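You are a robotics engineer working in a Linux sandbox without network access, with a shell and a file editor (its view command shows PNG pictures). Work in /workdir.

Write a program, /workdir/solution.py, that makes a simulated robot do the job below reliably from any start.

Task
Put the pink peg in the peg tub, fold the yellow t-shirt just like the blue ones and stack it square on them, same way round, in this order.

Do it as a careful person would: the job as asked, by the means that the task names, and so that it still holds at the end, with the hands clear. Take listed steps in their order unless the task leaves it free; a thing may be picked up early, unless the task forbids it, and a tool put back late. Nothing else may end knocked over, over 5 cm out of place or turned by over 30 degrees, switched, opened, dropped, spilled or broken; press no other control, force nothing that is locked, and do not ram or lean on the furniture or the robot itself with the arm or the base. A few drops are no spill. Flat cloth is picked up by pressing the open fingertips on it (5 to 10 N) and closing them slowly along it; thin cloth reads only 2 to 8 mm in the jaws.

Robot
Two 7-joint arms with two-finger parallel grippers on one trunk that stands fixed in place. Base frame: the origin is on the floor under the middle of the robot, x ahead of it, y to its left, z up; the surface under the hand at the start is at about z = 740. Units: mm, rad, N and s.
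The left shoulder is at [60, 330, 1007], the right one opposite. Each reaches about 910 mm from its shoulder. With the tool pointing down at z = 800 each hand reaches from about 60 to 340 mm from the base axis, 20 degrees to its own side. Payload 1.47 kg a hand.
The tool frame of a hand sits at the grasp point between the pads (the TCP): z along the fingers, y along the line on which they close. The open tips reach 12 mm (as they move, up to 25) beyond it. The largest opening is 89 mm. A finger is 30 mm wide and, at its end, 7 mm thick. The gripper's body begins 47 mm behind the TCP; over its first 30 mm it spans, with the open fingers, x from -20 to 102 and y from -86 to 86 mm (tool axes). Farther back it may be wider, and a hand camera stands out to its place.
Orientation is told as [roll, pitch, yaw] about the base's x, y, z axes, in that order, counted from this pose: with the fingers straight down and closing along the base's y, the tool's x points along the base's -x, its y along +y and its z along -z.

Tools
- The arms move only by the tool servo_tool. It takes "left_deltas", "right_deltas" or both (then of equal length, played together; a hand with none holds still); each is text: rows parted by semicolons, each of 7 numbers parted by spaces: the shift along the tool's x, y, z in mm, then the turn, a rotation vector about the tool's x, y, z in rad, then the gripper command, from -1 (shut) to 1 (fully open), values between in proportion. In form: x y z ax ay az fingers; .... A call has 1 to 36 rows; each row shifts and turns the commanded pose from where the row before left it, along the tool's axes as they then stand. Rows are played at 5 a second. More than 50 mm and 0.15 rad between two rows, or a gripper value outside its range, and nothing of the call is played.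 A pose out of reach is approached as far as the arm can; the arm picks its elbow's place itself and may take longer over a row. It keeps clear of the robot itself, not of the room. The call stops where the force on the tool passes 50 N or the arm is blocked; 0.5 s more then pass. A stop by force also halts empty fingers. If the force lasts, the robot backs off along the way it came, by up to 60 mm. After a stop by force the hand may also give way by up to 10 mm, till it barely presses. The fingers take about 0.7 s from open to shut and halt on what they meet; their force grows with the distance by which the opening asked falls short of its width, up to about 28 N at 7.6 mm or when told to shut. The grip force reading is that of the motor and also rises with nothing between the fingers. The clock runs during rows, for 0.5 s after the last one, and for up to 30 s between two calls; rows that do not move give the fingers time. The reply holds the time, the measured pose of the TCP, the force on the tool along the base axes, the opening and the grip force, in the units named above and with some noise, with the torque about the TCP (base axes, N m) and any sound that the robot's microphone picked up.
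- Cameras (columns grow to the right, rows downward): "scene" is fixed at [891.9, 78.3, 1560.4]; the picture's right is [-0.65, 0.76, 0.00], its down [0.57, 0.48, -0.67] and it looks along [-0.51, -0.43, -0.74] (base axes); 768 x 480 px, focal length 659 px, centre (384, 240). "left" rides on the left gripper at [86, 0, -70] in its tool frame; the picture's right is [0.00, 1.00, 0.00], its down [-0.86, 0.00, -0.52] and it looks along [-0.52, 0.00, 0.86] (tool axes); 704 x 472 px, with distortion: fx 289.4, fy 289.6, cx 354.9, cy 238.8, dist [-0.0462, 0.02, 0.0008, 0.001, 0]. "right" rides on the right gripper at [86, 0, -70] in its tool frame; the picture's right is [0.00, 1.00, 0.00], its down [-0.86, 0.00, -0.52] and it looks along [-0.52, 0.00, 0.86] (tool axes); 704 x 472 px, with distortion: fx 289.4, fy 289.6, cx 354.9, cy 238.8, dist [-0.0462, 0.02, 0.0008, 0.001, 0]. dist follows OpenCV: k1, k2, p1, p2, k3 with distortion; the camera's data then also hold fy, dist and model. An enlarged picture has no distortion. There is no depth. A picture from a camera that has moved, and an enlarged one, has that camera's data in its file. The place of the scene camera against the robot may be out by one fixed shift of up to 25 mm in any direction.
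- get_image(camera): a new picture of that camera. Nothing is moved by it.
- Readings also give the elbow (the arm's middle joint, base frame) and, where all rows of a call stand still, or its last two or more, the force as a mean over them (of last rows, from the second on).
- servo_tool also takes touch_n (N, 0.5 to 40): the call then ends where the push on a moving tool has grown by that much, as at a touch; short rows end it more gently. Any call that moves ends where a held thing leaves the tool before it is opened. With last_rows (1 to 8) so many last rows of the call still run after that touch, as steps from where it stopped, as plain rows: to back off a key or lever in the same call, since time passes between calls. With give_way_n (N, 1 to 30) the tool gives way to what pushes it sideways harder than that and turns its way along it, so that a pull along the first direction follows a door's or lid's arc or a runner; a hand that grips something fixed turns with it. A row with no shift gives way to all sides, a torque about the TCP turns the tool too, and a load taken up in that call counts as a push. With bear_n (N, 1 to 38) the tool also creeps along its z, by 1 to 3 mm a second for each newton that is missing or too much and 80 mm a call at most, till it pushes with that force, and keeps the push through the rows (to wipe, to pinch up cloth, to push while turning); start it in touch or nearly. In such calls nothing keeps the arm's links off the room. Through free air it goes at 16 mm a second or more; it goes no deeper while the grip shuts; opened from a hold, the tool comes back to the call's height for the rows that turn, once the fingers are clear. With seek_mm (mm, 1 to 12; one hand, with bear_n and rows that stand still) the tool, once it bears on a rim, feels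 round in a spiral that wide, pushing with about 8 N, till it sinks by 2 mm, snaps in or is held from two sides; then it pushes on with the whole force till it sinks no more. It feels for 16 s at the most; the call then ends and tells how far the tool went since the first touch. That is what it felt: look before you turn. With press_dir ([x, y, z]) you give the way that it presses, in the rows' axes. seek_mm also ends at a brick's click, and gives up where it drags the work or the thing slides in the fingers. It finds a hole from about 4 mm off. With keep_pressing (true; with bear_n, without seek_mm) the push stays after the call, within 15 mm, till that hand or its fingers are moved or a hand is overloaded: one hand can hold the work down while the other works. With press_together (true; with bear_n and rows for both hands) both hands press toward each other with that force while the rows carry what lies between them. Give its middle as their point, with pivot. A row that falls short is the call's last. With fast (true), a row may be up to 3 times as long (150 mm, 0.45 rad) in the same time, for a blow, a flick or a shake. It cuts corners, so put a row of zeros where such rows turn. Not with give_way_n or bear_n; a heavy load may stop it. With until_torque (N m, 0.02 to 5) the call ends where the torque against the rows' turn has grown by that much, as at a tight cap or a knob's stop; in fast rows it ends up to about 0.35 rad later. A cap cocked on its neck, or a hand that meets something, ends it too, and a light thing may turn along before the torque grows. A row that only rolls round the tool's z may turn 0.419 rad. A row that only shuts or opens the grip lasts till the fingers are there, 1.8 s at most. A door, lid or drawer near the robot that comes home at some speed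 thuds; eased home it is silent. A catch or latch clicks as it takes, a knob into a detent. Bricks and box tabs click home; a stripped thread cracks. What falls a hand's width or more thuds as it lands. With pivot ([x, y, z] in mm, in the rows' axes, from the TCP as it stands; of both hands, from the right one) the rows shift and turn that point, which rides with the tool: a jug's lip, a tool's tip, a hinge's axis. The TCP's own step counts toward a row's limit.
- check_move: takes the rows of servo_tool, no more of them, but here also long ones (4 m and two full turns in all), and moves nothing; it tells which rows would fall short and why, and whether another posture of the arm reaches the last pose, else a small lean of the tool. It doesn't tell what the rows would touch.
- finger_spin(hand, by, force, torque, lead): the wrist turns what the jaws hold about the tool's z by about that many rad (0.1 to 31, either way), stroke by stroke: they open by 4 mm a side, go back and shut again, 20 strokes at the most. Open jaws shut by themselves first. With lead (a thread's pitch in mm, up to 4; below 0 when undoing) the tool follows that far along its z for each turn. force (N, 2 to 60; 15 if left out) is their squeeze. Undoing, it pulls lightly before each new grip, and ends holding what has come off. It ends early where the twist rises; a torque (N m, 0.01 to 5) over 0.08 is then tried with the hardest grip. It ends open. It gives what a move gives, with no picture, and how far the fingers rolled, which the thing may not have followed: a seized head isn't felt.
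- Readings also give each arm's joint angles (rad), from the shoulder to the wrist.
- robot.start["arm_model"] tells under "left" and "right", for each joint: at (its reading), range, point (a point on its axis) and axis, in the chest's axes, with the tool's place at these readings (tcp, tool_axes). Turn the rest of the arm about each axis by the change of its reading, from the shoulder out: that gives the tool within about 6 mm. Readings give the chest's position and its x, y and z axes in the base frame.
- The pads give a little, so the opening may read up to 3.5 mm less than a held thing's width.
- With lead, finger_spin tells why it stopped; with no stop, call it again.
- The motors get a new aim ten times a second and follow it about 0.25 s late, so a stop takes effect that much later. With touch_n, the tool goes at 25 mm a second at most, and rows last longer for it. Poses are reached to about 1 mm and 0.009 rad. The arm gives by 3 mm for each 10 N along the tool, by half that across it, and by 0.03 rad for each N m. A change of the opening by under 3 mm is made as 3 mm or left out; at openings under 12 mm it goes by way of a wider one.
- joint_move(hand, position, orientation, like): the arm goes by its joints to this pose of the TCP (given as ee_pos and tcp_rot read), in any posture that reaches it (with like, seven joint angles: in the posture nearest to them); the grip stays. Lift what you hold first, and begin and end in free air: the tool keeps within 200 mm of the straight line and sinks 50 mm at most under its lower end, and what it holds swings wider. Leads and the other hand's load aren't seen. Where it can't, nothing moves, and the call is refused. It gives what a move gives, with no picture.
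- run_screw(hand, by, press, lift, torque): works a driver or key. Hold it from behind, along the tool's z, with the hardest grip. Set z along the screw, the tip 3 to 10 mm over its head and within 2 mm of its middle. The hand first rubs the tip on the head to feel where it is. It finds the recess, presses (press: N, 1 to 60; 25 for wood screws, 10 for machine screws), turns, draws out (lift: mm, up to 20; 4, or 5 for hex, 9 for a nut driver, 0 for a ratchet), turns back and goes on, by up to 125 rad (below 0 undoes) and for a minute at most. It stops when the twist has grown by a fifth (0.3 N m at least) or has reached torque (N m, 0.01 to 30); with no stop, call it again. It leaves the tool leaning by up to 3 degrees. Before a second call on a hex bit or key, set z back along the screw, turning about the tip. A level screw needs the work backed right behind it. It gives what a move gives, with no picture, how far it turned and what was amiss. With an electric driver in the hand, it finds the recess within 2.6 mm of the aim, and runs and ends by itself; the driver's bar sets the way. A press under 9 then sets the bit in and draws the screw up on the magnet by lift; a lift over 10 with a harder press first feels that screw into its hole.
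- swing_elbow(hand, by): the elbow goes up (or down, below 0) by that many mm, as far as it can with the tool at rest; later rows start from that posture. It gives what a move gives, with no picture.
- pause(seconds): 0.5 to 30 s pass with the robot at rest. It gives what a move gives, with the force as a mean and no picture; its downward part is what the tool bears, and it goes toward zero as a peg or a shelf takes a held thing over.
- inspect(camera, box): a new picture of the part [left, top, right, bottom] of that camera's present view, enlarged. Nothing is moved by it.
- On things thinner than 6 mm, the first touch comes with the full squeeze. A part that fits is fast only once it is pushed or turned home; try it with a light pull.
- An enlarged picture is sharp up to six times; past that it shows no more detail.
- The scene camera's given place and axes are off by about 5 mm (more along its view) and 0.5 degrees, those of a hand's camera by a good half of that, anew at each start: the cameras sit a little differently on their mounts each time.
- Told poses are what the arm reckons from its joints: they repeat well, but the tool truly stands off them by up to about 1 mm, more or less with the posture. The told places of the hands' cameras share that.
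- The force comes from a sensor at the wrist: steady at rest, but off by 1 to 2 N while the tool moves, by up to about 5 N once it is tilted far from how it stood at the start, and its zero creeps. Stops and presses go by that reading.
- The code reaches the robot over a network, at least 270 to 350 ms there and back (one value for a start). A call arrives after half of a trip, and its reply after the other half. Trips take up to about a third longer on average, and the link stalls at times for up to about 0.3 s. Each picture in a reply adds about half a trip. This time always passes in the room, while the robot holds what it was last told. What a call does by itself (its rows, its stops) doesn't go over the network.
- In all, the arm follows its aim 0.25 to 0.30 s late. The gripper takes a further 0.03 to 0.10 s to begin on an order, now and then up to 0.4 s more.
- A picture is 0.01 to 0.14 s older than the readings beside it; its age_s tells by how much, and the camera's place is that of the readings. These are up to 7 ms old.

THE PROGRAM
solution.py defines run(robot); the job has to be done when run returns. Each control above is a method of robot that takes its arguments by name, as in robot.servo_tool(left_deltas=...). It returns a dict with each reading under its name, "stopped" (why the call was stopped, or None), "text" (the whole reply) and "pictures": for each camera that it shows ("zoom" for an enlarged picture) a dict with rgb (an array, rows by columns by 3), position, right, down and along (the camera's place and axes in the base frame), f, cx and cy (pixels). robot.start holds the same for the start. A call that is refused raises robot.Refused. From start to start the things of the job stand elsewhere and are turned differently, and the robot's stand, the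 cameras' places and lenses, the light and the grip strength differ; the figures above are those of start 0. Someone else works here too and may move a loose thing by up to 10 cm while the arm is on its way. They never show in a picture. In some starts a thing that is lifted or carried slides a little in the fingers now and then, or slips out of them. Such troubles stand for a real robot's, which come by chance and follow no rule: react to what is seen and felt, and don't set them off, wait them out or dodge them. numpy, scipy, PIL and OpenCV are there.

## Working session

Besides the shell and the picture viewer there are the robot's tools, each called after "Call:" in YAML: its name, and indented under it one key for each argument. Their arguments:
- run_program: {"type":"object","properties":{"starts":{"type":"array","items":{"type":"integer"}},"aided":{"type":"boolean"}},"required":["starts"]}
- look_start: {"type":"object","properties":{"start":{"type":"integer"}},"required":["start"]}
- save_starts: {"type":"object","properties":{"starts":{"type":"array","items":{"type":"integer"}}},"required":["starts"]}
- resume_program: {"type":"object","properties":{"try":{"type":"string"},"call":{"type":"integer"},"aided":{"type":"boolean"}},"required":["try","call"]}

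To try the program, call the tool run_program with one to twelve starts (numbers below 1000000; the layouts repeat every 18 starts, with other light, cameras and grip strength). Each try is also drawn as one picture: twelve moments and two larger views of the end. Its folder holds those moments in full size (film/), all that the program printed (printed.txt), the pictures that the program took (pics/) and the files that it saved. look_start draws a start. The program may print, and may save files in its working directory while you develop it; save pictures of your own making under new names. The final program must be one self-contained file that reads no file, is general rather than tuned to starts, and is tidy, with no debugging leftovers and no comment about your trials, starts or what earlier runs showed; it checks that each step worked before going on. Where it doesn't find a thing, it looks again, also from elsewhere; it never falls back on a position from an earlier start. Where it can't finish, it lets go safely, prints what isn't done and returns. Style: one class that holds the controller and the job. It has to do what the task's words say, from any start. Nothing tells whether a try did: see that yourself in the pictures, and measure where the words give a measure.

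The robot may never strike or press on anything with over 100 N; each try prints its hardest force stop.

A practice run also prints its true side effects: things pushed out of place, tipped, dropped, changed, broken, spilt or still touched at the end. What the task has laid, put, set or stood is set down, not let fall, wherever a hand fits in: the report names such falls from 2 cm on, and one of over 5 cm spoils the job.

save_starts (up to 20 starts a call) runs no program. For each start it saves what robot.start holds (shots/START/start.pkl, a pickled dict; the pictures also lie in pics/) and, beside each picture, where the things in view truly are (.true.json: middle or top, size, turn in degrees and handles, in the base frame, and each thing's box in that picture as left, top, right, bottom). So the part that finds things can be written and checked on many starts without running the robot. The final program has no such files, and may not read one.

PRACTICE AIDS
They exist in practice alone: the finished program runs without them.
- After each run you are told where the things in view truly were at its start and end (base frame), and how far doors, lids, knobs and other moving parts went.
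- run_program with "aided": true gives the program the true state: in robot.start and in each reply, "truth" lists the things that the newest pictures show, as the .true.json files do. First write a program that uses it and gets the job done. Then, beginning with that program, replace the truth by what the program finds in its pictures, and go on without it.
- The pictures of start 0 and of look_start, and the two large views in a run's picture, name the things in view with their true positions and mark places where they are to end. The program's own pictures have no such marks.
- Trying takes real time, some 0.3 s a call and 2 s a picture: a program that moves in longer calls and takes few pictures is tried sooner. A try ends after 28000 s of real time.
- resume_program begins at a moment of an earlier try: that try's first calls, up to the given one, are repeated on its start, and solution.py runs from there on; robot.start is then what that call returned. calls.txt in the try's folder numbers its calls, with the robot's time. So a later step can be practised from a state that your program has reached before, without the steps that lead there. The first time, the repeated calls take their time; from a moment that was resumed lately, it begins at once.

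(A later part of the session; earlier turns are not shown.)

```bash
cd /workdir; sed -n 760,1049p dev/core.py; cat dev/exp.py dev/wrap.py
```

```text
    def flap(self, mask, frame, side, lines, depth):
        """The hem corner and the sleeve, as far as they lie beyond their fold lines: each a spot and its shift."""
        outline = self.outline(mask)
        u, v = self.local(outline, frame).T
        corner = np.argmax(np.where(v < 100, side * u - v, -1e3))
        border = side * min(side * self.sides(mask, frame, v[corner] + np.array([10, 20, 30]))[(side + 1) // 2])
        sleeve = np.argmax(np.where((v > 270) & (v < 390), side * u - 0.2 * abs(v - 310), -1e3))
        tip = self.inside(mask, outline[sleeve], depth + 9)
        spots = [(border - side * depth, v[corner] + 18), self.local(tip[0], frame) if tip else (u[sleeve], v[sleeve])]
        return [(self.world(frame, *spot), (2 * (line - spot[0]) + side * 18) * self.along(frame[1] + PI / 2))
                for spot, line in zip(spots, lines) if side * (spot[0] - line) > 36]

    def fold_side(self, mask, frame, side, lines):
        """Folds in what lies beyond the lines, first at the hem, then at the sleeve; gives the new patch."""
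        depth = 8
        for _ in range(7):
            parts = self.flap(mask, frame, side, lines, depth)
            if not parts:
                return mask
            try:
                self.carry_over(*parts[self.order], frame[1] + PI / 2)
            except RuntimeError as trouble:
                depth += 3
                self.recover(trouble)
            mask, _ = self.find('yellow')
        raise RuntimeError('a side of the shirt would not fold in')

    def take_in_waist(self, mask, frame, width):
        """Draws the flaps farther in where the strip bulges beyond that width; gives the new patch."""
        creases = self.sides(mask, frame, [150, 190, 230]).mean(1)
        bulges = [(side, crease) for side, crease in zip((-1, 1), creases) if side * crease > width / 2 + 5]
        for side, crease in bulges:
            try:
                self.carry_over(self.world(frame, crease - side * 34, 190),
                                (side * width - 2 * crease) * self.along(frame[1] + PI / 2), frame[1] + PI / 2, 30)
            except RuntimeError as trouble:
                self.recover(trouble)
        return self.find('yellow')[0] if bulges else mask

    def strip_frame(self, mask, frame):
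        depths = np.arange(30, 361, 10)
        frame = self.aligned(frame, depths, self.sides(mask, frame, depths).mean(0))
        self.log('  STRIP', *self.sides(mask, frame, np.arange(20, 401, 40)).round().astype(int))
        return frame

    def side_by_side(self, spots, heading, goals):
        """Pinch poses that close along heading and lean inward, more so where the hand's goal is far from it."""
        poses = {}
        for hand, side, spot, goal in zip(HANDS, (1, -1), spots, goals):
            inward = self.along(heading - side * PI / 2)
            pose = np.array([*(spot + 4 * inward), TABLE + 6, heading + PI + side * (PI / 2 - 0.1), *(0.14 * inward)])
            if not all(self.reaches(hand, self.moved(pose, xy, 30, 0)) for xy in (spot, goal)):
                pose = np.array([*(spot + 10 * inward), TABLE + 7, heading + PI - side * PI / 2, *(0.45 * inward)])
            poses[hand] = pose
        return poses

    def end_of(self, mask, frame, u):
        """How far the patch reaches along the frame's axis, that far to its left."""
        across, up = self.local(self.points(mask), frame).T
        return up[abs(across - u) < 4].max(initial=0)

    def pinch_hem(self, mask, frame):
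        """Pinches both corners of the strip's hem, each with its flap."""
        for attempt in range(4):
            spots = [self.hem_corners(mask, frame, depth + 2 * attempt)[::-1] for depth in (13, 20)]
            poses = next(filter(None, (self.pair_poses(*pair, -0.8, (0.55, 0.85)) for pair in spots)), None)
            try:
                if poses:
                    return self.pinch(poses)
                self.draw_in_reach(*spots[0])
            except RuntimeError as trouble:
                self.recover(trouble)
            mask, _ = self.find('yellow')
        raise RuntimeError('the hem would not be pinched')

    def fold_half(self, mask, frame):
        """Lays the strip's hem over on its shoulders, each corner to its mirror image; gives the strip's heading."""
        held = self.local(np.array(self.hem_corners(mask, frame)[::-1]), frame)
        landing = np.mean([self.end_of(mask, frame, u) for u in (-66, 66)]) - self.gap - 28 + held[:, 1].mean()
        half = max(np.diff(self.sides(mask, frame, [30]), axis=0).item() / 2 - 22, 56)
        away = self.wrap(frame[1] + PI)
        ends = {h: np.array([*self.world(frame, held[:, 0].mean() - side * half, landing - v), TABLE + 22,
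                             away + PI - side * PI / 2, *(0.55 * self.along(away - side * PI / 2))])
                for h, side, v in zip(HANDS, (1, -1), held[:, 1])}
        self.log('  HEM', landing, half, held.round().tolist())
        at = self.pinch_hem(mask, frame)
        arc = [(0.3 * t + 0.35 * (1 - np.cos(PI * t)), 140 * np.sin(PI * t)) for t in np.linspace(0, 1, 11)[1:]]
        self.move(*[{**{h: at[h] + (ends[h] - at[h]) * share + z * UP for h in HANDS}, 'pace': 30} for share, z in arc])
        self.check_hold(HANDS)
        self.let_go(HANDS, 44, 35 * self.along(frame[1]))
        self.seen['yellow'] = self.world(frame, 0, 320)[None]
        return frame[1]

    def fold(self, mask, frame, size):
        """Folds the flat shirt to the pile's size, less what its creases will settle by; gives its heading."""
        half = size[1] / 2 - np.array([15, 10])
        mask = self.fold_side(mask, frame, 1, half)
        depths = np.arange(30, 221, 10)
        frame = self.aligned(frame, depths, self.sides(mask, frame, depths)[0] + BODY / 2)
        crease = self.sides(mask, frame, [30, 50, 70, 300, 320, 340])[1].reshape(2, 3).mean(1)
        mask = self.fold_side(mask, frame, -1, np.clip((crease - half) / 2, -10, 10) - half)
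        frame = self.strip_frame(mask, frame)
        mask = self.take_in_waist(mask, frame, size[1] - 10)
        return self.fold_half(mask, self.strip_frame(mask, frame))

    # ------------------------------------------------------------------ stacking

    def find_pile(self):
        """The frame at the middle of the pile's fold edge, heading to its collar, and its length and width."""
        mask, _ = self.find('blue', TABLE + 25)
        middle, heading, length, width = self.box(self.points(mask))
        v = self.local(self.points(mask), (middle, heading))[:, 1]
        if (v > length / 2 - 25).sum() > (v < 25 - length / 2).sum():
            heading += PI
        return (middle - length / 2 * self.along(heading), self.wrap(heading)), (length, width)

    def shortfall(self, hand, pose):
        """The least shift along y, toward the hand's own side, with which it reaches the pose."""
        for shift in np.arange(0, 151, 3) * (1 if hand == LEFT else -1):
            nearer = self.leaning(hand, pose[:2] + (0, shift), pose[2], pose[3], pose[4:])
            if nearer is not None and self.tilt(nearer) < 1.15:
                return shift
        raise RuntimeError(f'the {hand} hand does not reach the pile')

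    def lies_at(self, hand, frame):
        """Whether the hand's camera still sees cloth on the table at the frame's origin."""
        view, _ = self.top_view(self.call('get_image', camera=hand)['pictures'][hand], TABLE + 3)
        mask = self.coloured(view, 'yellow')
        u, v = self.local(self.points(mask), frame).T
        share = ((abs(u) < 12) & (abs(v) < 22)).sum() * CELL ** 2 / (24 * 44)
        self.log('  LIES', hand, round(share, 2))
        return share > 0.3

    def take_package(self, heading, pile):
        """Pinches the folded shirt's shoulders together with the hem on them, and raises them a little.

        The hands lean, so that the outer finger slides along the table. Gives the poses, without that lean,
        that hold the shirt taut where it lay, the frame at its fold, heading away from its collar, and its length."""
        for _ in range(4):
            mask, frame, length = self.find_package(heading)
            u, v = self.local(self.points(mask), frame).T
            middle = np.percentile(u[v > length - 28], (1, 99)).mean()
            spots = [self.world(frame, u, self.end_of(mask, frame, u) - self.nip) for u in middle + np.array(self.hold)]
            away = (frame[0], self.wrap(frame[1] + PI))
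            forward = self.along(away[1])
            poses = self.side_by_side(spots, away[1], [self.world(pile, u, 175) for u in (63, -63)])
            try:
                at = self.pinch({h: pose + (0, 0, 8, 0, *(0.3 * forward)) for h, pose in poses.items()}, 60)
                self.log('  HELD', middle, self.local(np.array(spots), frame).round().tolist(), [self.now[h + '_grip_width'] for h in HANDS], [round(at[h][2]) for h in HANDS])
                steps = [{**{h: self.shifted(at[h], d * forward, z) for h in HANDS}, 'pace': 20}
                         for d, z in ((0, 8), (10, 45), (50, 75))]
                self.move(*steps[1:], {'rows': 2})
                self.check_hold(HANDS)
                if not any([self.lies_at(h, (spot, frame[1])) for h, spot in zip(HANDS, spots)]):
                    for hand, side in zip(HANDS, (1, -1)):
                        u, v = self.local(poses[hand][:2], away)[0] + 2 * side, self.local(at[hand][:2], away)[1]
                        poses[hand][:3] = *self.world(away, u, v), at[hand][2]
                    return poses, away, length
                self.move(steps[1], steps[0])
                self.let_go(HANDS, 44, -15 * forward)
            except RuntimeError as trouble:
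                self.recover(trouble)
        raise RuntimeError('the folded shirt would not come up whole')

    def lay_on_pile(self, steps, stroke):
        """Follows these pairs of poses; a hand that can't reach on opens, and the other one ends the work."""
        hands = list(HANDS)
        while steps:
            rows = []
            for poses in steps:
                shifts = {h: self.shortfall(h, poses[h]) for h in HANDS}
                far = max(HANDS, key=lambda h: abs(shifts[h]))
                if far in hands and abs(shifts[far]) > 15:
                    break
                rows.append({h: self.shifted(poses[h], (0, shifts[far if far in hands else h])) for h in HANDS})
            steps = steps[len(rows):]
            self.move(*[{**row, 'pace': 25} for row in rows], {'rows': 1}, hands=HANDS)
            self.check_hold(hands)
            if steps:
                hands.remove(far)
                self.move({'grip': 30}, hands=[far])
        self.snap('down')
        self.let_go(HANDS, 44, stroke)
        if len(hands) == 1 and self.iron:
            start = self.moved(poses[hands[0]], poses[far][:2] - 1.5 * stroke, 4, 0)
            self.park(far)
            self.move({hands[0]: start + 60 * UP}, {hands[0]: start, 'pace': 15})
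            self.let_go(hands, 44, 2.5 * stroke)

    def stack(self, heading):
        """Lifts the folded shirt by its collar end and lays it over on the pile; gives the pile."""
        pile, size = self.find_pile()
        at, frame, length = self.take_package(heading, pile)
        spots = {h: self.local(at[h][:2], frame) for h in HANDS}
        held = -np.mean([v for _, v in spots.values()])
        goal = held + (size[0] - length) / 2 - 16

        def over(base, v, z, laid=0.0):
            """Each hand keeps its own distance from the fold: in height while the shirt hangs, ahead once it is laid."""
            return {h: self.moved(at[h], self.world(base, u, v - laid * (own + held)), z - (1 - laid) * (own + held),
                                  base[1] - frame[1]) for h, (u, own) in spots.items()}

        high = PILE + held + 30
        self.move({**over(frame, -80, held - 30), 'pace': 28}, {**over(frame, -60, high), 'pace': 28}, {'rows': 2})
        self.check_hold(HANDS)
        self.snap('lift')
        self.move({**over(pile, -20, high), 'pace': 30}, {'rows': 5})
        path = [(-15, held - 20), (goal - 115, 108), (goal - 85, 85), (goal - 55, 62), (goal - 6, 22), (goal, 8)]
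        self.lay_on_pile([over(pile, v, PILE + z, 1 - z / held) for v, z in path], self.stroke * self.along(pile[1]))
        return pile, size

    def find_package(self, heading):
        """The folded shirt's patch, the frame at its fold edge, heading to its collar, and its length."""
        mask, _ = self.find('yellow', TABLE + 12)
        frame = (self.points(mask).mean(0), heading)
        depths = np.arange(-80, 41, 10)
        for _ in range(2):
            frame = self.aligned(frame, depths, self.sides(mask, frame, depths).mean(0))
        u, v = self.local(self.points(mask), frame).T
        fold, collar = np.percentile(v[abs(u) < 70], (0.5, 99.5))
        width = np.median(np.diff(self.sides(mask, frame, depths), axis=0))
        self.log('  PACKAGE', self.world(frame, 0, fold).round(), round(frame[1], 2), collar - fold, width)
        return mask, (self.world(frame, 0, fold), frame[1]), collar - fold

    # ------------------------------------------------------------------ the job

    def faults(self, mask, frame, size, jut=12):
        """What keeps the patch from being a rectangle of that length and width, laid on from the frame's origin."""
        points = self.points(mask)
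        middle, heading, length, width = self.box(points)
        u, v = self.local(points, frame).T
        ends = np.percentile(self.local(points, (middle, heading)), (0, 4, 96, 100), axis=0)
        excess = {'it is not of the size of the others': np.abs((np.ptp(v), np.ptp(u)) - np.array(size)).max() - 22,
                  'its edges are off': np.abs([u.min() + size[1] / 2, u.max() - size[1] / 2, v.min(), v.max() - size[0]]).max() - 21,
                  'a part of it sticks out': np.diff(ends, axis=0)[::2].max() - 9 - jut,
                  'it is not square': max(0.84 - len(points) * CELL ** 2 / (length * width), abs(np.sin(2 * (heading - frame[1]))) - 0.26)}
        self.log('  FAULTS', np.round(list(excess.values()), 2), 'fill', round(len(points) * 4 / length / width, 2))
        return [fault for fault, amount in excess.items() if amount > 0]

    def check_package(self, heading, size):
        mask, frame, _ = self.find_package(heading)
        faults = self.faults(mask, (self.world(frame, 0, -2), frame[1]), np.add(size, (10, 8)), 17)
        if faults:
            raise RuntimeError('the shirt is folded, but ' + ' and '.join(faults))

    def check_stack(self, pile, size):
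        mask, _ = self.find('yellow', TABLE + PILE + 13, near=self.world(pile, 0, size[0] / 2))
        faults = self.faults(mask, pile, size)
        if faults:
            raise RuntimeError('the shirt is on the pile, but ' + ' and '.join(faults))

    def put_shirt_away(self):
        """Spreads, folds and stacks the shirt; begins anew where the outcome is not neat."""
        _, size = self.find_pile()
        for remaining in reversed(range(self.attempts)):
            try:
                heading = self.fold(*self.spread(), size)
                if remaining:
                    self.check_package(heading, size)
                return self.check_stack(*self.stack(heading))
            except RuntimeError as trouble:
                if not remaining:
                    raise
                self.recover(trouble)

    def survey(self):
        for hand in HANDS:
            self.remember(*self.top_view(self.now['pictures'][hand], TABLE + 4))
        for hand in sorted(HANDS, key=lambda h: -abs(self.pose(h)[1])):
            self.park(hand)
        self.find('green', TABLE + 20)
        self.find('blue', TABLE + 25)

    def do_job(self):
        steps = [(self.survey, 'finding the things'), (self.put_peg_away, 'putting the peg in the tub'),
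                 (self.put_shirt_away, 'folding and stacking the shirt'),
                 (self.put_peg_away, 'seeing that the peg is still in the tub')]
        try:
            while steps:
                steps[0][0]()
                steps.pop(0)
        except RuntimeError as trouble:
            self.recover(trouble)
            print('not done:', '; '.join(words for _, words in steps))
        try:
            for hand in HANDS:
                self.park(hand)
        except RuntimeError as trouble:
            print('not done: parking the hands;', trouble)
STARTS = [126, 144, 141, 134, 136, 61, 132, 127, 130, 131, 139, 143]
class Exp(Dev):
    cycles = 10; attempts = 2; gap = 27; nip = 29; hold = (-63, 63)
    def spread(s):
        flat = super().spread(); s.log('FLAT', s.n, flat[1]); return flat
    def find_pile(s):
        p = super().find_pile(); s.log('PILE', *p); return p
    def check_stack(s, pile, size):
        try: super().check_stack(pile, size)
        finally: s.log('RESULT', s.shirt()); s.snap('end', [*s.world(pile, 0, 115), 790])
        if s.pat:
            h = RIGHT if pile[0][1] < -60 else LEFT
            for u, v in [(-45, 22), (45, 22), (0, 110)]:
                q = s.leaning(h, s.world(pile, u, v), TABLE + PILE + 5)
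                s.move({h: q + 70 * UP, 'grip': 50}); s.move({h: q, 'pace': 5}, touch_n=10); s.move({'rows': 5}, {h: q + 70 * UP}, hands=[h])
            s.faults(s.find('yellow', TABLE + PILE + 13)[0], pile, size); s.log('PATTED', s.shirt()); s.snap('pat', [*s.world(pile, 0, 115), 790])
def run(robot):
    s = Exp(robot); k = STARTS.index(s.start)
    s.order = -(k % 2); s.stroke = [35, 50][k // 2 % 2]; s.iron = k == 0; s.pat = k % 3 == 2
    s.log('VARIANT order', s.order, 'stroke', s.stroke, 'iron', s.iron, 'pat', s.pat)
    try:
        s.do_job()
    except Exception:
        s.log('CRASH', traceback.format_exc())

# ---------------------------------------------------------------- practice wrapper
import os, re, time, pickle, traceback
class Dev(ShirtJob):
    def __init__(s, robot):
        st = robot.start
        if 'arm_model' not in st:
            st = dict(st); st['arm_model'] = pickle.load(open('/workdir/shots/0/start.pkl', 'rb'))['arm_model']
            class R:
                start = st
                def __getattr__(self, k): return getattr(robot, k)
            super().__init__(R())
            s.grip = {h: (89 if st[h+'_grip_width'] > 80 else 0 if st[h+'_finger_force'] > 5 else st[h+'_grip_width']) for h in HANDS}
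        else:
            super().__init__(robot)
        s.scene = st['pictures'].get('scene') or s.call0(robot); s.f = open('log.txt', 'w'); s.n = 0; s.t0 = time.time(); s.truth = st.get('truth'); s.k = 0; s.last = None
        s.start = int(re.search(r'start(\d+)', os.getcwd()).group(1)); s.run_no = int(os.path.basename(os.getcwd())[:3])
    def call0(s, robot): return robot.get_image(camera='scene')['pictures']['scene']
    def log(s, *a): print(*a, file=s.f, flush=True)
    def call(s, tool, **k):
        try: r = super().call(tool, **k)
        except RuntimeError as e:
            s.log('REFUSED', e); raise
        s.n += 1
        if r.get('truth'): s.truth = r['truth']
        if tool == 'check_move': s.log('#%d check' % s.n, r['text'][:400].replace('\n', ' | '))
        elif 'left_ee_pos' in r and tool != 'get_image':
            odd = [l for l in r['text'].split('\n') if not re.match(r'(time|left_|right_|chest|left joints|right joints)', l)]
            s.log('#%d %s %.0f/%.0f' % (s.n, tool[:5], time.time()-s.t0, r['time']), *['%s f%s w%.1f j%s' % (s.pose(h)[:3].round().astype(int), np.round(r[h+'_contact_force'], 1), r[h+'_grip_width'], np.round(r[h+'_joint angles'], 1)[[0, 1, 2, 6]]) for h in HANDS], [re.sub('the force on the tool changed.*', 'touch', o)[:200] for o in odd] or '')
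        return r
    def shirt(s):
        return next((t for t in s.truth or [] if t['name'].startswith('yellow')), None)
    def px(s, p): return (int((s.y1-p[1])/CELL), int((MAP_X[-1]-100-p[0])/CELL))
    def find(s, colour, *a, **k):
        mask, view = super().find(colour, *a, **k)
        s.k += 1; c = s.points(mask).mean(0); j = int(np.clip((c[1]-MAP_Y[0])/CELL, 180, len(MAP_Y)-180)); s.y1 = MAP_Y[j+179]
        s.last = np.ascontiguousarray(view[30:-50, j-180:j+180][::-1, ::-1, ::-1]); s.name = 'v%02d_%s.png' % (s.k, colour)
        t = s.shirt(); txt = '#%d' % s.n
        if colour == 'yellow':
            pickle.dump(dict(view=cv2.imencode('.png', view)[1], truth=t, edge=s.edge, n=s.n, held=getattr(s, 'held', None)), open('v%02d.pkl' % s.k, 'wb'))
            if t:
                for i, p in enumerate(t['own_corners']): cv2.putText(s.last, 'HHSS'[i], s.px(p), 0, .4, (255, 0, 0), 1)
                cv2.putText(s.last, 'N', s.px(t['neck']), 0, .4, (255, 0, 0), 1); txt += ' %.2f' % t['lies_open']
                s.log('  truth', t['own_corners'], t['neck'], t['lies_open'], t['top_z'])
        cv2.putText(s.last, txt, (4, 30), 0, .45, (255, 255, 255), 1); cv2.imwrite(s.name, s.last)
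        s.log('  FOUND', s.name, c.round(), 'area', mask.sum()*4, 'edge', s.edge)
        return mask, view
    def pinch(s, poses, *a, **k):
        if any(q is None for q in poses.values()): return super().pinch(poses, *a, **k)
        if s.last is not None:
            for h, q in poses.items():
                d = 18*s.along(q[3]+PI/2); cv2.line(s.last, s.px(q[:2]-d), s.px(q[:2]+d), (0, 255, 0) if h == LEFT else (255, 255, 255), 2)
            cv2.imwrite(s.name, s.last)
        s.log('  PINCH', {h: q.round(2).tolist() for h, q in poses.items()})
        return super().pinch(poses, *a, **k)
    def recover(s, trouble):
        s.log('  TROUBLE', trouble); return super().recover(trouble)
    cycles = 6; shot = 0
    def snap(s, name, centre=None, size=330):
        hs = [h for h in HANDS if s.grip[h] == 0]
        if centre is None:
            centre = np.mean([s.pose(h)[:3] for h in hs], 0); centre[2] = (centre[2]+TABLE)/2
        p = dict(s.scene); p.setdefault('dist', [0]*5); p.setdefault('fy', p['f'])
        u, v = s.project(p, np.array(centre, float)); r = size/2*p['f']/((np.array(centre)-p['position'])@p['along'])
        r = min(r, 235); u = np.clip(u, r, 767-r); v = np.clip(v, r, 479-r)
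        im = s.call('inspect', camera='scene', box=[int(u-r), int(v-r), int(u+r), int(v+r)])['pictures']['zoom']['rgb']
        s.shot += 1; cv2.imwrite('s%02d_%s.png' % (s.shot, name), im[..., ::-1])
    def measure(s, pile, size):
        mask, view = s.find('yellow', TABLE + 55, near=s.world(pile, 0, 115))
        u, v = s.local(s.points(mask), pile).T
        s.log('RESULT u %.0f %.0f (%.0f)  v %.0f %.0f (%.0f) fill %.2f print %s' % (u.min(), u.max(), size[1]/2, v.min(), v.max(), size[0], len(u)*4/np.ptp(u)/np.ptp(v), s.shows_print(view, pile, (10, 110))), s.shirt())
        s.snap('end', [*s.world(pile, 0, 115), 790])
```

```bash
cd /workdir; ls; ls -d runs/027* 2>/dev/null | head -20; cat dev/seq.py; python3 dev/seq.py 027 230 8 134
```

```text
dev
pics
runs
shots
solution.py
start0
runs/027_start126
runs/027_start127
runs/027_start130
runs/027_start131
runs/027_start132
runs/027_start134
runs/027_start136
runs/027_start139
runs/027_start141
runs/027_start143
runs/027_start144
runs/027_start61
import os,sys,glob,cv2,numpy as np
sys.path.insert(0,'/workdir/dev'); from mont import mont
# usage: seq.py RUN WIDTH COLS starts...
run,w,cols=sys.argv[1],int(sys.argv[2]),int(sys.argv[3]); fs=[]
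for st in sys.argv[4:]:
    g=sorted(glob.glob(f'/workdir/runs/{run}_start{st}/v*_yellow.png'))
    if os.environ.get('N'): a,b=map(int,os.environ['N'].split(':')); g=g[a:b or None]
    for i,f in enumerate(g):
        im=cv2.imread(f)[20:]; cv2.putText(im,f'{st}:'+f.split('/')[-1][1:3],(250,14),0,.55,(255,255,255),1,cv2.LINE_AA); fs.append(im)
    while len(fs)%cols: fs.append(np.zeros_like(fs[0]))
mont(fs,cols,w)
```

View /tmp/m.png

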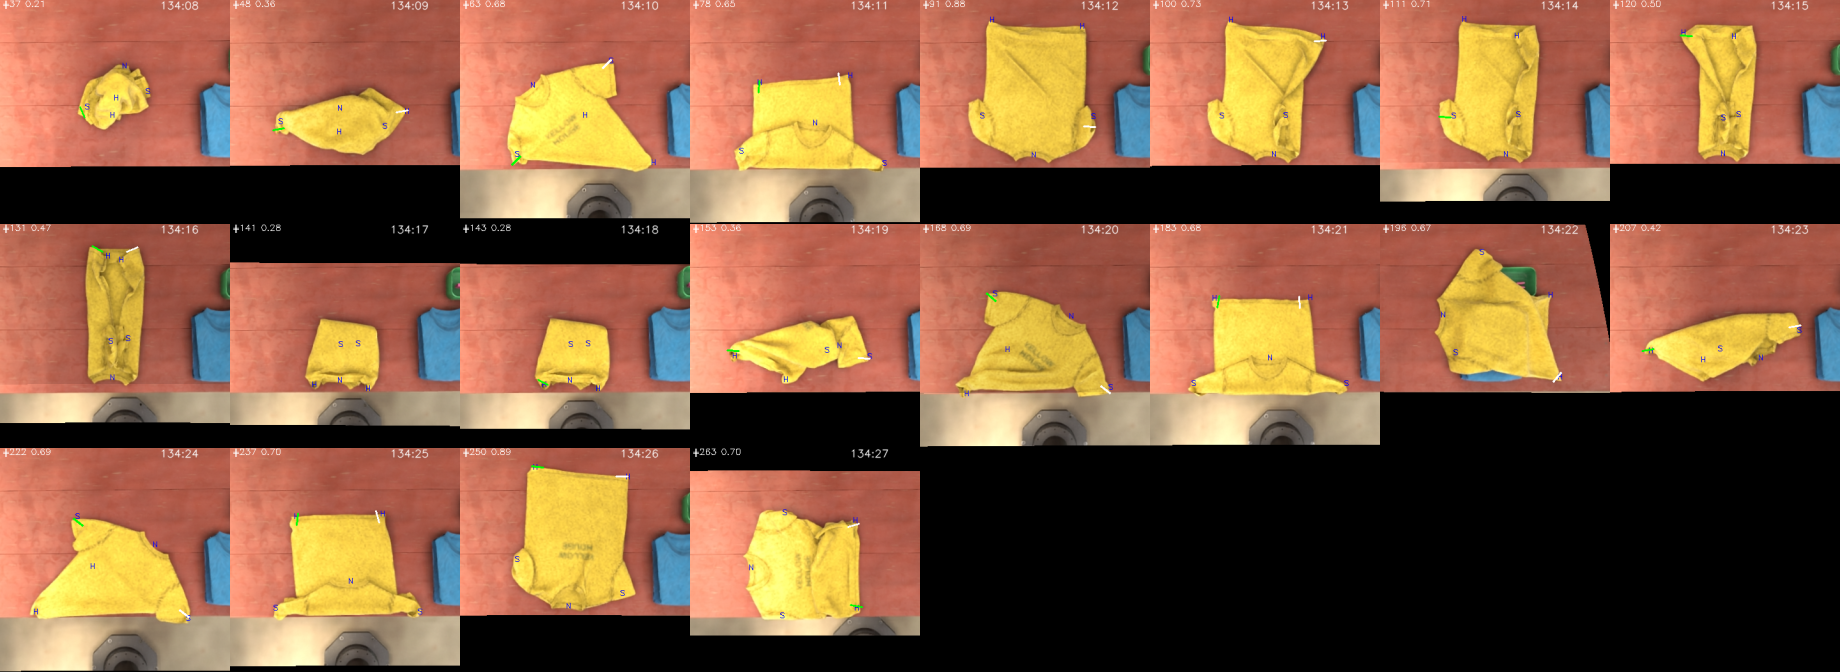

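```bash
cd /workdir; grep -n -A22 "v21_yellow" runs/027_start134/log.txt | cut -c1-260; python3 dev/seq.py 027 230 8 130
```

```text
208:  FOUND v21_yellow.png [563. 104.] area 102284 edge 432.0
209-  PINCH {'left': [715.11, 246.17, 743.0, 4.55, 0.0, 0.0], 'right': [712.68, -7.87, 744.99, 4.75, -0.01, 0.2]}
210-#184 joint 2520/472 [510 462 990] f[ 0.6 -0.6 -0.1] w88.7 j[-0.2 -0.  -0.1 -0.3] [ 510 -460  990] f[-0.3  0.2 -0.1] w35.6 j[-0.6 -0.   0.3 -0.3] 
211-#185 servo 2528/477 [715 246 773] f[ 0.5 -0.6 -0.2] w35.6 j[0.1 0.8 0.  1.5] [715 -10 776] f[-0.1  0.1  0.1] w35.6 j[ 0.2  1.2  0.5 -1.1] 
212-#186 servo 2544/479 [715 246 743] f[ 0.5 -1.   0.9] w35.6 j[ 0.1  0.9 -0.   1.5] [713  -8 745] f[-0.1  0.   0.6] w35.6 j[ 0.2  1.2  0.5 -1.1] ['stopped in row 7 (right hand): touch']
213-#187 servo 2563/481 [717 246 743] f[-1.2 -0.6  7. ] w3.6 j[ 0.1  0.9 -0.   1.5] [714  -7 745] f[-1.8 -0.7  6.8] w2.0 j[ 0.2  1.2  0.5 -1.1] 
214-#188 servo 2593/484 [715 246 797] f[ 0.4 -0.8 -0.1] w3.6 j[ 0.1  0.8 -0.   1.5] [712  -6 798] f[-0.2  0.1  0. ] w2.0 j[ 0.1  1.1  0.5 -1.1] 
215-#189 servo 2634/487 [ 562  121 1200] f[ 0.1 -0.7 -0.9] w3.6 j[0.4 0.4 0.  1.8] [ 561 -121 1200] f[-0.2  0.2 -0.3] w2.0 j[ 0.1  0.4  0.5 -1.1] 
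216-#190 servo 2657/490 [ 563  166 1200] f[ 0.5 -2.5 -0.4] w3.6 j[0.3 0.3 0.  1.7] [ 561 -125 1199] f[-0.1  1.9 -0.2] w2.0 j[ 0.1  0.4  0.5 -1.1] ['stopped in row 11 (left hand): touch']
217-#191 servo 2726/498 [880 173 749] f[ 0.2 -1.6 -0.1] w3.2 j[ 0.2  1.2 -0.   1.5] [ 851 -114  748] f[-0.3  1.8  1.4] w2.0 j[ 0.1  1.2  0.3 -1.1] 
218-#192 servo 2754/501 [812 186 900] f[ 0.4 -0.3 -0.1] w36.4 j[ 0.2  0.7 -0.   1.5] [ 791 -130  903] f[-0.1  0.6  0.2] w36.0 j[-0.   0.7  0.4 -1. ] 
219-#193 joint 2782/504 [812 186 899] f[ 0.1 -0.5 -0.3] w36.4 j[ 0.2  0.7 -0.   1.5] [ 510 -461  990] f[-0.2  0.1 -0.3] w36.0 j[-0.3 -0.   0.  -0.3] 
220-#194 joint 2785/506 [ 561   43 1205] f[-0.3 -0.6 -0.2] w36.4 j[ 0.7  0.1 -0.1  0.6] [ 511 -461  990] f[-0.3  0.  -0.1] w36.0 j[-0.3 -0.   0.  -0.3] 
221-#195 servo 2788/509 [ 561   44 1205] f[ 0.3 -0.5 -0.4] w88.7 j[ 0.7  0.1 -0.1  0.6] [ 511 -461  990] f[-0.1 -0.1 -0.1] w36.0 j[-0.3 -0.   0.  -0.3] 
222-  truth [[730.0, -472.0, 754.0], [474.0, -503.0, 742.0], [550.0, -176.0, 760.0], [863.0, -258.0, 745.0]] [668.0, -137.0, 744.0] 0.67 801.0
223-  FOUND v22_yellow.png [ 649. -306.] area 106744 edge 432.0
224-  PINCH {'right': [478.72, -502.36, 743.0, 3.98, 0.0, 0.0]}
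225-#197 joint 2794/513 [511 462 990] f[ 0.5 -0.7 -0.1] w88.7 j[ 0.2 -0.  -0.4 -0.3] [ 511 -461  990] f[-0.2  0.1 -0.1] w36.0 j[-0.3 -0.   0.  -0.3] 
226-#198 servo 2797/516 [511 462 990] f[ 0.6 -0.9 -0.1] w88.7 j[ 0.2 -0.  -0.4 -0.3] [ 478 -501  772] f[-0.3  0.4 -0.4] w36.0 j[-0.3  0.2 -0.1 -1.2] 
227-#199 servo 2811/518 [511 462 990] f[ 0.3 -0.8  0. ] w88.7 j[ 0.2 -0.  -0.4 -0.3] [ 480 -503  743] f[ 0.  -0.3  1.3] w36.0 j[-0.3  0.3 -0.1 -1.3] ['stopped in row 7 (right hand): touch']
228-#200 servo 2823/520 [511 462 990] f[ 0.5 -0.9  0. ] w88.7 j[ 0.2 -0.  -0.4 -0.3] [ 480 -502  742] f[-0.4  1.2  6.4] w2.9 j[-0.3  0.3 -0.1 -1.3] 
229-#201 servo 2841/522 [511 462 990] f[ 0.3 -0.7 -0.1] w88.7 j[ 0.2 -0.  -0.4 -0.3] [ 480 -503  859] f[ 0.   0.4 -0.3] w2.3 j[-0.3  0.1 -0.1 -1.2] 
230-#202 servo 2914/530 [511 462 990] f[ 0.4 -0.7  0. ] w88.7 j[ 0.2 -0.  -0.4 -0.3] [551 317 769] f[ 0.1 -0.2  0.3] w2.3 j[0.8 1.2 0.3 1.1] 
```

View /tmp/m.png

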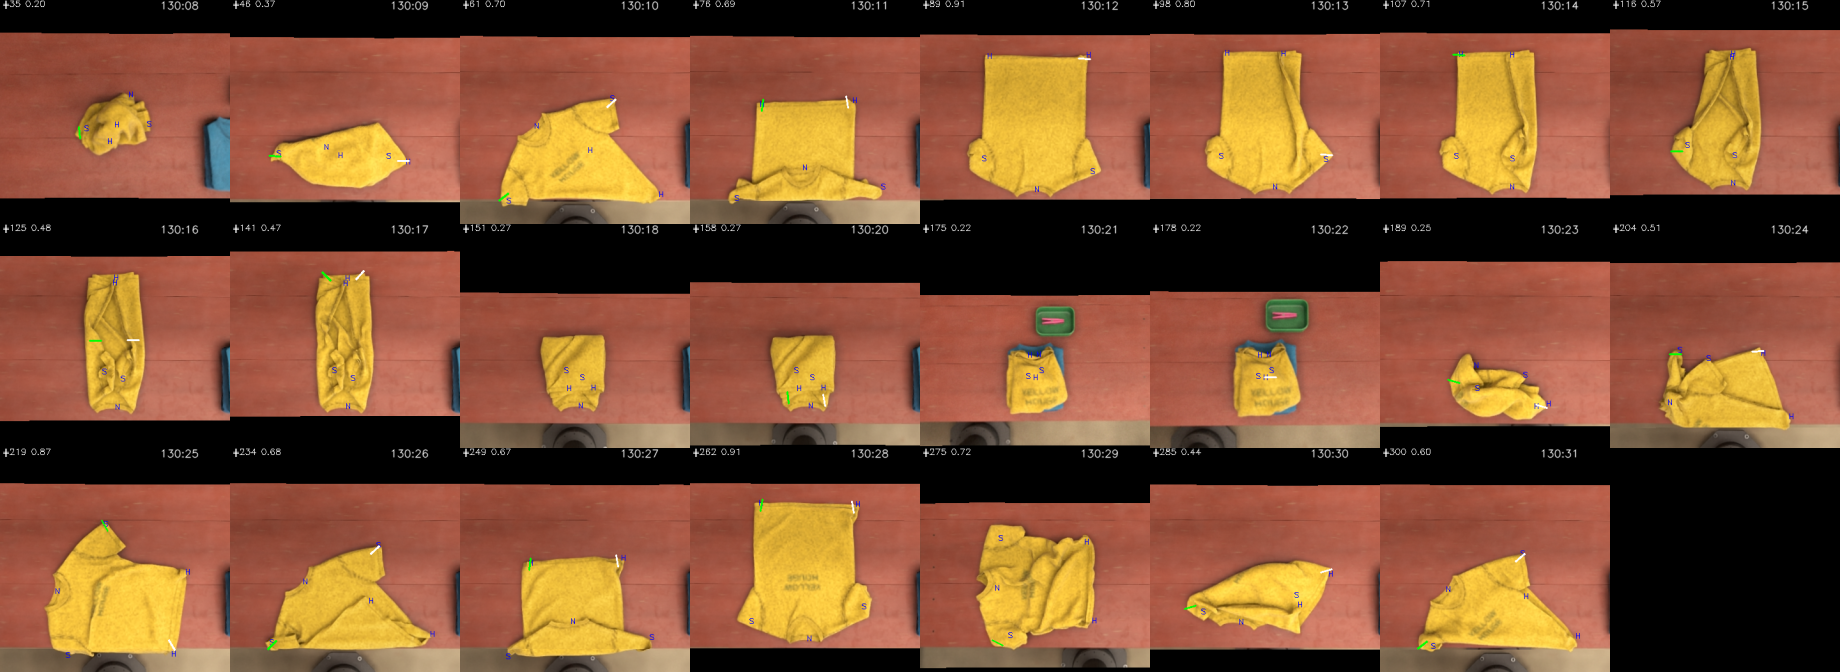

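```bash
cd /workdir; cat dev/att.py; python3 dev/att.py 027 310 127 139 141 131 136 132
```

```text
import cv2,glob,sys,re,numpy as np
sys.path.insert(0,'/workdir/dev'); from mont import mont
# att.py RUN WIDTH starts : per attempt: flat, strip, package, result
run,w=sys.argv[1],int(sys.argv[2]); fs=[]
def crop(f,txt,H=250):
    if f is None: return np.zeros((H*2,300,3),np.uint8)
    im=cv2.imread(f); hsv=cv2.cvtColor(im,cv2.COLOR_BGR2HSV); m=(hsv[...,0]>15)&(hsv[...,0]<37)&(hsv[...,1]>115)
    ys,xs=np.nonzero(m); cy,cx=int(np.median(ys)),int(np.median(xs))
    p=cv2.copyMakeBorder(im,200,200,200,200,cv2.BORDER_CONSTANT)
    c=cv2.resize(p[cy+200-H//2:cy+200+H//2,cx+125:cx+275],None,fx=2,fy=2,interpolation=cv2.INTER_CUBIC)
    cv2.putText(c,txt,(4,22),0,.8,(255,255,255),2,cv2.LINE_AA); return c
for st in sys.argv[3:]:
    d=f'/workdir/runs/{run}_start{st}/'; last=None; atts=[]
    for l in open(d+'log.txt'):
        m=re.search(r'FOUND (v\d+_yellow.png)',l)
        if m: last=d+m.group(1)
        if l.startswith('FLAT'): atts.append({})
        for key in ('HEM','PACKAGE','RESULT'):
            if l.strip().startswith(key) and atts: atts[-1][key]=last
    for i,a in enumerate(atts):
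        p=np.vstack([crop(a.get('PACKAGE'),'',140)[:280],crop(a.get('RESULT'),'',140)[:280]])
        fs.append(np.hstack([crop(a.get('HEM'),f'{st}/{i}',280),p]))
mont(fs,1600//w,w)
```

View /tmp/m.png

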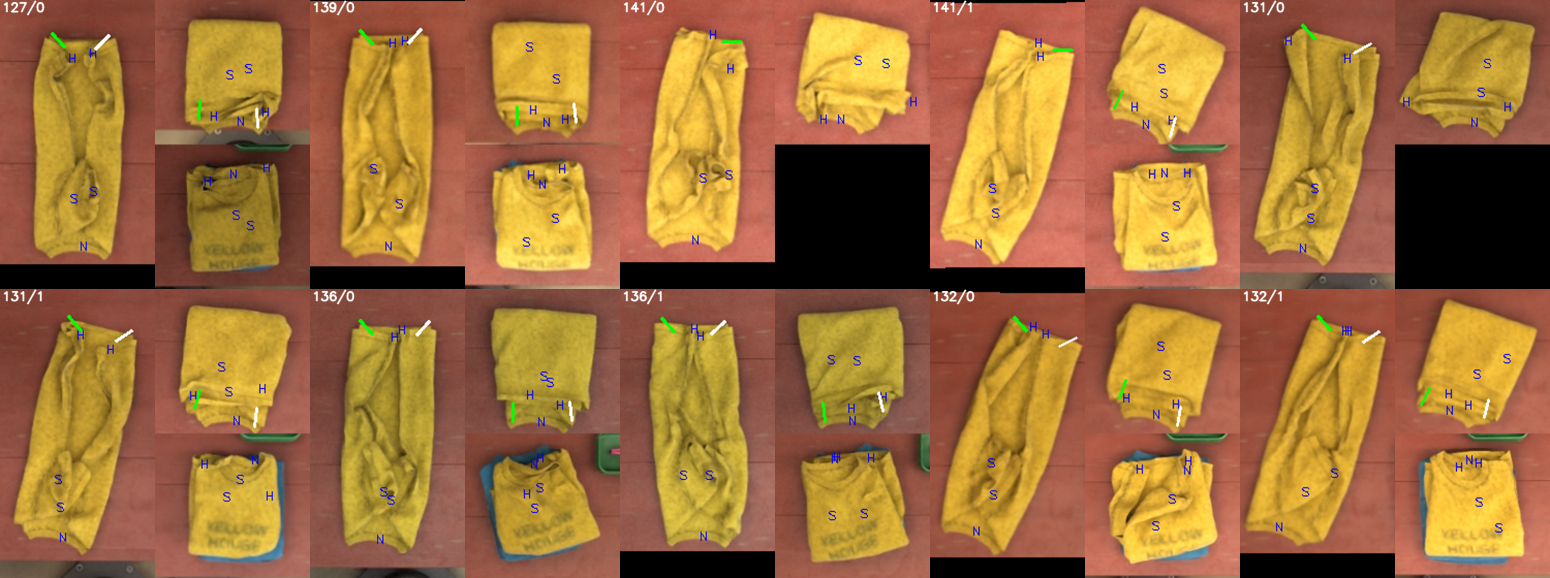

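```bash
cd /workdir; python3 dev/att.py 027 310 126 144 134 130 143 61; for s in 126 144 141 134 136 61 132 127 130 131 139 143; do echo == $s; grep -E "VARIANT|HEM|PACKAGE|HELD|FAULTS|TROUBLE|LIES" runs/027_start$s/log.txt | cut -c1-170; done
```

```text
== 126
VARIANT order 0 stroke 35 iron True pat False
  HEM 333.29713341568544 59.00593753862378 [[-58.0, -8.0], [50.0, -16.0]]
  PACKAGE [573.  -2.] -3.2 217.5055723289825 188.268599779316
  FAULTS [-16.45 -13.62  -4.    -0.05] fill 0.89
  PACKAGE [572.  -2.] -3.19 216.18623415251335 188.26834203145822
  HELD 8.343306581188727 [[-55.0, 182.0], [71.0, 187.0]] [7.2, 8.4] [753, 749]
  LIES left 0.0
  LIES right 0.0
  FAULTS [19.11 20.64 -5.48  0.14] fill 0.89
  TROUBLE the shirt is on the pile, but it is not of the size of the others and its edges are off and it is not square
  TROUBLE the cloth is not in the hand
  TROUBLE the cloth is not in the hand
  TROUBLE the cloth is not in the hand
  HEM 340.90737203461816 58.05673902629904 [[-63.0, -11.0], [49.0, -0.0]]
  PACKAGE [597. -52.] -3.24 214.13324459042906 185.28801081467736
  HELD 12.618578067390757 [[-50.0, 178.0], [76.0, 178.0]] [9.2, 6.4] [755, 746]
  LIES left 0.0
  LIES right 0.0
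  FAULTS [15.13 11.39 -0.56  0.07] fill 0.79
  TROUBLE the shirt is on the pile, but it is not of the size of the others and its edges are off and it is not square
== 144
VARIANT order -1 stroke 35 iron False pat False
  HEM 387.5675790580544 80.04883740000162 [[-80.0, 12.0], [66.0, 12.0]]
  PACKAGE [580.   2.] -3.23 220.90556326562887 223.08848981041933
  FAULTS [4.153e+01 1.114e+01 0.000e+00 2.000e-02] fill 0.82
  TROUBLE the shirt is folded, but it is not of the size of the others and its edges are off and it is not square
  HEM 379.54641879686636 71.18203371783983 [[-81.0, -1.0], [63.0, 14.0]]
  PACKAGE [591.  -7.] -3.06 225.82006082586565 198.99164163141387
  HELD -19.553904277626888 [[-83.0, 182.0], [43.0, 200.0]] [7.2, 7.2] [752, 748]
  LIES left 0.0
  LIES right 0.0
  TROUBLE a move fell short (no way there)
== 141
VARIANT order 0 stroke 50 iron False pat True
  HEM 331.2897798703355 56 [[-33.0, -10.0], [51.0, -0.0]]
  PACKAGE [630. 272.] 3.03 209.21972955074267 205.63246795043256
  FAULTS [ 7.41 -3.86 -4.07 -0.01] fill 0.85
  TROUBLE the shirt is folded, but it is not of the size of the others
  HEM 323.6014686289652 57.738550018337804 [[-60.0, -13.0], [50.0, -11.0]]
  PACKAGE [638. 294.] 2.76 223.19543559078164 190.6729946951667
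  HELD -3.684372481221992 [[-67.0, 184.0], [59.0, 194.0]] [8.4, 7.6] [748, 748]
  LIES left 0.0
  LIES right 0.0
  FAULTS [-4.95 -9.94 -7.52 -0.08] fill 0.92
  FAULTS [-4.23 -9.46 -4.31 -0.07] fill 0.91
== 134
VARIANT order -1 stroke 50 iron False pat False
  HEM 357.99963581053385 64.03471929493494 [[-61.0, 3.0], [57.0, 3.0]]
  PACKAGE [651.  24.] 3.02 199.85342800956533 210.1228755104598
  FAULTS [ 1.415e+01 -9.500e-01  2.310e+00  1.000e-02] fill 0.83
  TROUBLE the shirt is folded, but it is not of the size of the others and a part of it sticks out and it is not square
  TROUBLE the shirt would not lie flat
== 136
VARIANT order 0 stroke 35 iron False pat False
  HEM 344.35082725823327 61.151053050268416 [[-59.0, -6.0], [65.0, -11.0]]
  PACKAGE [610.  68.] -3.16 230.6203242939648 196.06743226764095
  FAULTS [-6.41 -9.45 -5.21 -0.02] fill 0.86
  PACKAGE [609.  68.] -3.16 230.17893982720162 198.0929990228214
  HELD -3.352460305865222 [[-66.0, 201.0], [60.0, 198.0]] [2.7, 8.3] [750, 748]
  LIES left 0.0
  LIES right 0.0
  FAULTS [1.17 5.51 2.17 0.01] fill 0.83
  TROUBLE the shirt is on the pile, but it is not of the size of the others and its edges are off and a part of it sticks out and it is not square
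  HEM 345.26358270668504 60.15209449708615 [[-52.0, -12.0], [59.0, 2.0]]
  PACKAGE [598.  48.] 3.26 222.76029263644864 195.96493110722992
  HELD -15.116869100493751 [[-78.0, 190.0], [48.0, 184.0]] [6.5, 8.0] [751, 749]
  LIES left 0.0
  LIES right 0.0
  FAULTS [-3.4  -5.03 -8.32 -0.06] fill 0.93
== 61
VARIANT order -1 stroke 35 iron False pat True
  HEM 384.49394850685553 64.69567897429928 [[-62.0, 15.0], [63.0, 15.0]]
  PACKAGE [639.  58.] 2.95 226.96097697207347 190.24272534355904
  FAULTS [-13.16 -12.58  -2.81  -0.03] fill 0.87
  PACKAGE [639.  58.] 2.96 226.44205007043158 190.2216597666157
  HELD 2.455313269476221 [[-61.0, 191.0], [65.0, 197.0]] [8.1, 6.0] [753, 748]
  LIES left 0.0
  LIES right 0.0
  FAULTS [ 1.458e+01 -1.120e+00  7.300e+00  1.000e-02] fill 0.83
  TROUBLE the shirt is on the pile, but it is not of the size of the others and a part of it sticks out and it is not square
  HEM 394.3044552742251 84.47499564231543 [[-87.0, 11.0], [86.0, 29.0]]
  PACKAGE [652.  68.] 2.97 220.99452580706748 215.06146915313445
  HELD -9.35089075497055 [[-72.0, 182.0], [54.0, 196.0]] [5.6, 5.2] [750, 747]
  LIES left 0.0
  LIES right 0.0
  FAULTS [ 2.216e+01  1.810e+00 -2.910e+00 -1.000e-02] fill 0.85
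  TROUBLE the shirt is on the pile, but it is not of the size of the others and its edges are off
== 132
VARIANT order 0 stroke 50 iron False pat False
  HEM 351.7535510173295 57.10768518474521 [[-51.0, -6.0], [60.0, -5.0]]
  PACKAGE [648. 204.] 2.9 222.47807577344477 190.7038676713812
  FAULTS [-14.62 -15.38  -4.05  -0.03] fill 0.87
  PACKAGE [647. 204.] 2.9 221.60500162620338 190.69671877579015
  HELD 0.9309371933759394 [[-62.0, 173.0], [64.0, 198.0]] [6.0, 7.6] [747, 749]
  LIES left 0.04
  LIES right 0.0
  FAULTS [ 3.58 -5.5   0.86  0.08] fill 0.84
  TROUBLE the shirt is on the pile, but it is not of the size of the others and a part of it sticks out and it is not square
  TROUBLE the cloth is not in the hand
  HEM 339.23615899962147 56.49179406294391 [[-56.0, -8.0], [52.0, -12.0]]
  PACKAGE [629. 166.] 2.77 220.87477585749207 186.2258894330875
  HELD -2.061342057023836 [[-65.0, 198.0], [61.0, 177.0]] [6.8, 8.4] [748, 750]
  LIES left 0.0
  LIES right 0.0
  FAULTS [ 2.   -1.   -5.   -0.08] fill 0.92
  TROUBLE the shirt is on the pile, but it is not of the size of the others
== 127
VARIANT order -1 stroke 50 iron False pat False
  HEM 376.9340464862323 56 [[-48.0, 11.0], [52.0, 13.0]]
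  PACKAGE [543.  22.] -3.17 213.95849333151097 186.22984782472133
  FAULTS [-13.99 -13.21  -6.    -0.08] fill 0.92
  PACKAGE [543.  23.] -3.17 214.43912906877398 186.1561972087394
  HELD -10.866690668080544 [[-74.0, 176.0], [52.0, 189.0]] [6.3, 6.6] [752, 750]
  LIES left 0.0
  LIES right 0.0
  FAULTS [ -8.62 -14.03  -8.57  -0.1 ] fill 0.94
== 130
VARIANT order 0 stroke 35 iron False pat True
  HEM 340.5182520742382 60.02675725752569 [[-58.0, -8.0], [60.0, -11.0]]
  PACKAGE [608.   6.] 3.21 228.7736548234207 198.4985560474786
  FAULTS [ -8.68 -11.43  -4.    -0.02] fill 0.86
  PACKAGE [607.   6.] 3.21 227.9128366345695 198.63867349369377
  HELD -3.0302851558017565 [[-66.0, 189.0], [60.0, 205.0]] [4.4, 4.4] [752, 746]
  LIES left 0.0
  LIES right 0.0
  FAULTS [-5.93 -5.34 -4.38  0.02] fill 0.82
  TROUBLE the shirt is on the pile, but it is not square
  TROUBLE the shirt would not lie flat
== 131
VARIANT order -1 stroke 35 iron False pat False
  HEM 372.25765980805744 72.36182691332338 [[-68.0, 1.0], [52.0, 10.0]]
  PACKAGE [637. 113.] 2.86 221.92820229438416 205.84291787899537
  FAULTS [17.67  7.61  4.35  0.03] fill 0.81
  TROUBLE the shirt is folded, but it is not of the size of the others and its edges are off and a part of it sticks out and it is not square
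  HEM 372.77411826931404 56 [[-55.0, 7.0], [55.0, 8.0]]
  PACKAGE [645. 119.] 2.96 227.4994356070403 198.06095893744185
  HELD 6.012095942560066 [[-57.0, 187.0], [69.0, 202.0]] [11.5, 6.1] [749, 745]
  LIES left 0.0
  LIES right 0.0
  FAULTS [-2.01 -5.57 -7.   -0.08] fill 0.92
== 139
VARIANT order 0 stroke 50 iron False pat False
  HEM 353.7653982913324 57.05618050545199 [[-53.0, -4.0], [55.0, -10.0]]
  PACKAGE [562.  28.] -3.13 215.16136003226524 188.09483269062457
  FAULTS [-16.98 -15.81  -5.62  -0.06] fill 0.9
  PACKAGE [561.  28.] -3.13 213.0084509477404 190.04543139704566
  HELD 6.118816617141476 [[-57.0, 181.0], [69.0, 176.0]] [7.2, 6.8] [752, 748]
  LIES left 0.0
  LIES right 0.0
  FAULTS [-12.65 -11.25  -9.01  -0.1 ] fill 0.94
== 143
VARIANT order -1 stroke 50 iron False pat True
  HEM 381.15464618782306 74.58965625141342 [[-69.0, 9.0], [65.0, 27.0]]
  PACKAGE [582. 234.] 2.69 224.6438754484492 193.41239676662946
  FAULTS [23.74  8.37  1.6   0.05] fill 0.79
  TROUBLE the shirt is folded, but it is not of the size of the others and its edges are off and a part of it sticks out and it is not square
  HEM 350.44526336440555 56 [[-48.0, 2.0], [45.0, 5.0]]
  PACKAGE [578. 217.] 2.6 216.14283554497297 200.61574039013476
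  HELD -9.856906279200487 [[-73.0, 179.0], [53.0, 187.0]] [6.7, 4.8] [746, 749]
  LIES left 0.0
  LIES right 0.0
  FAULTS [17.76  2.55 -2.33 -0.03] fill 0.87
  TROUBLE the shirt is on the pile, but it is not of the size of the others and its edges are off
```

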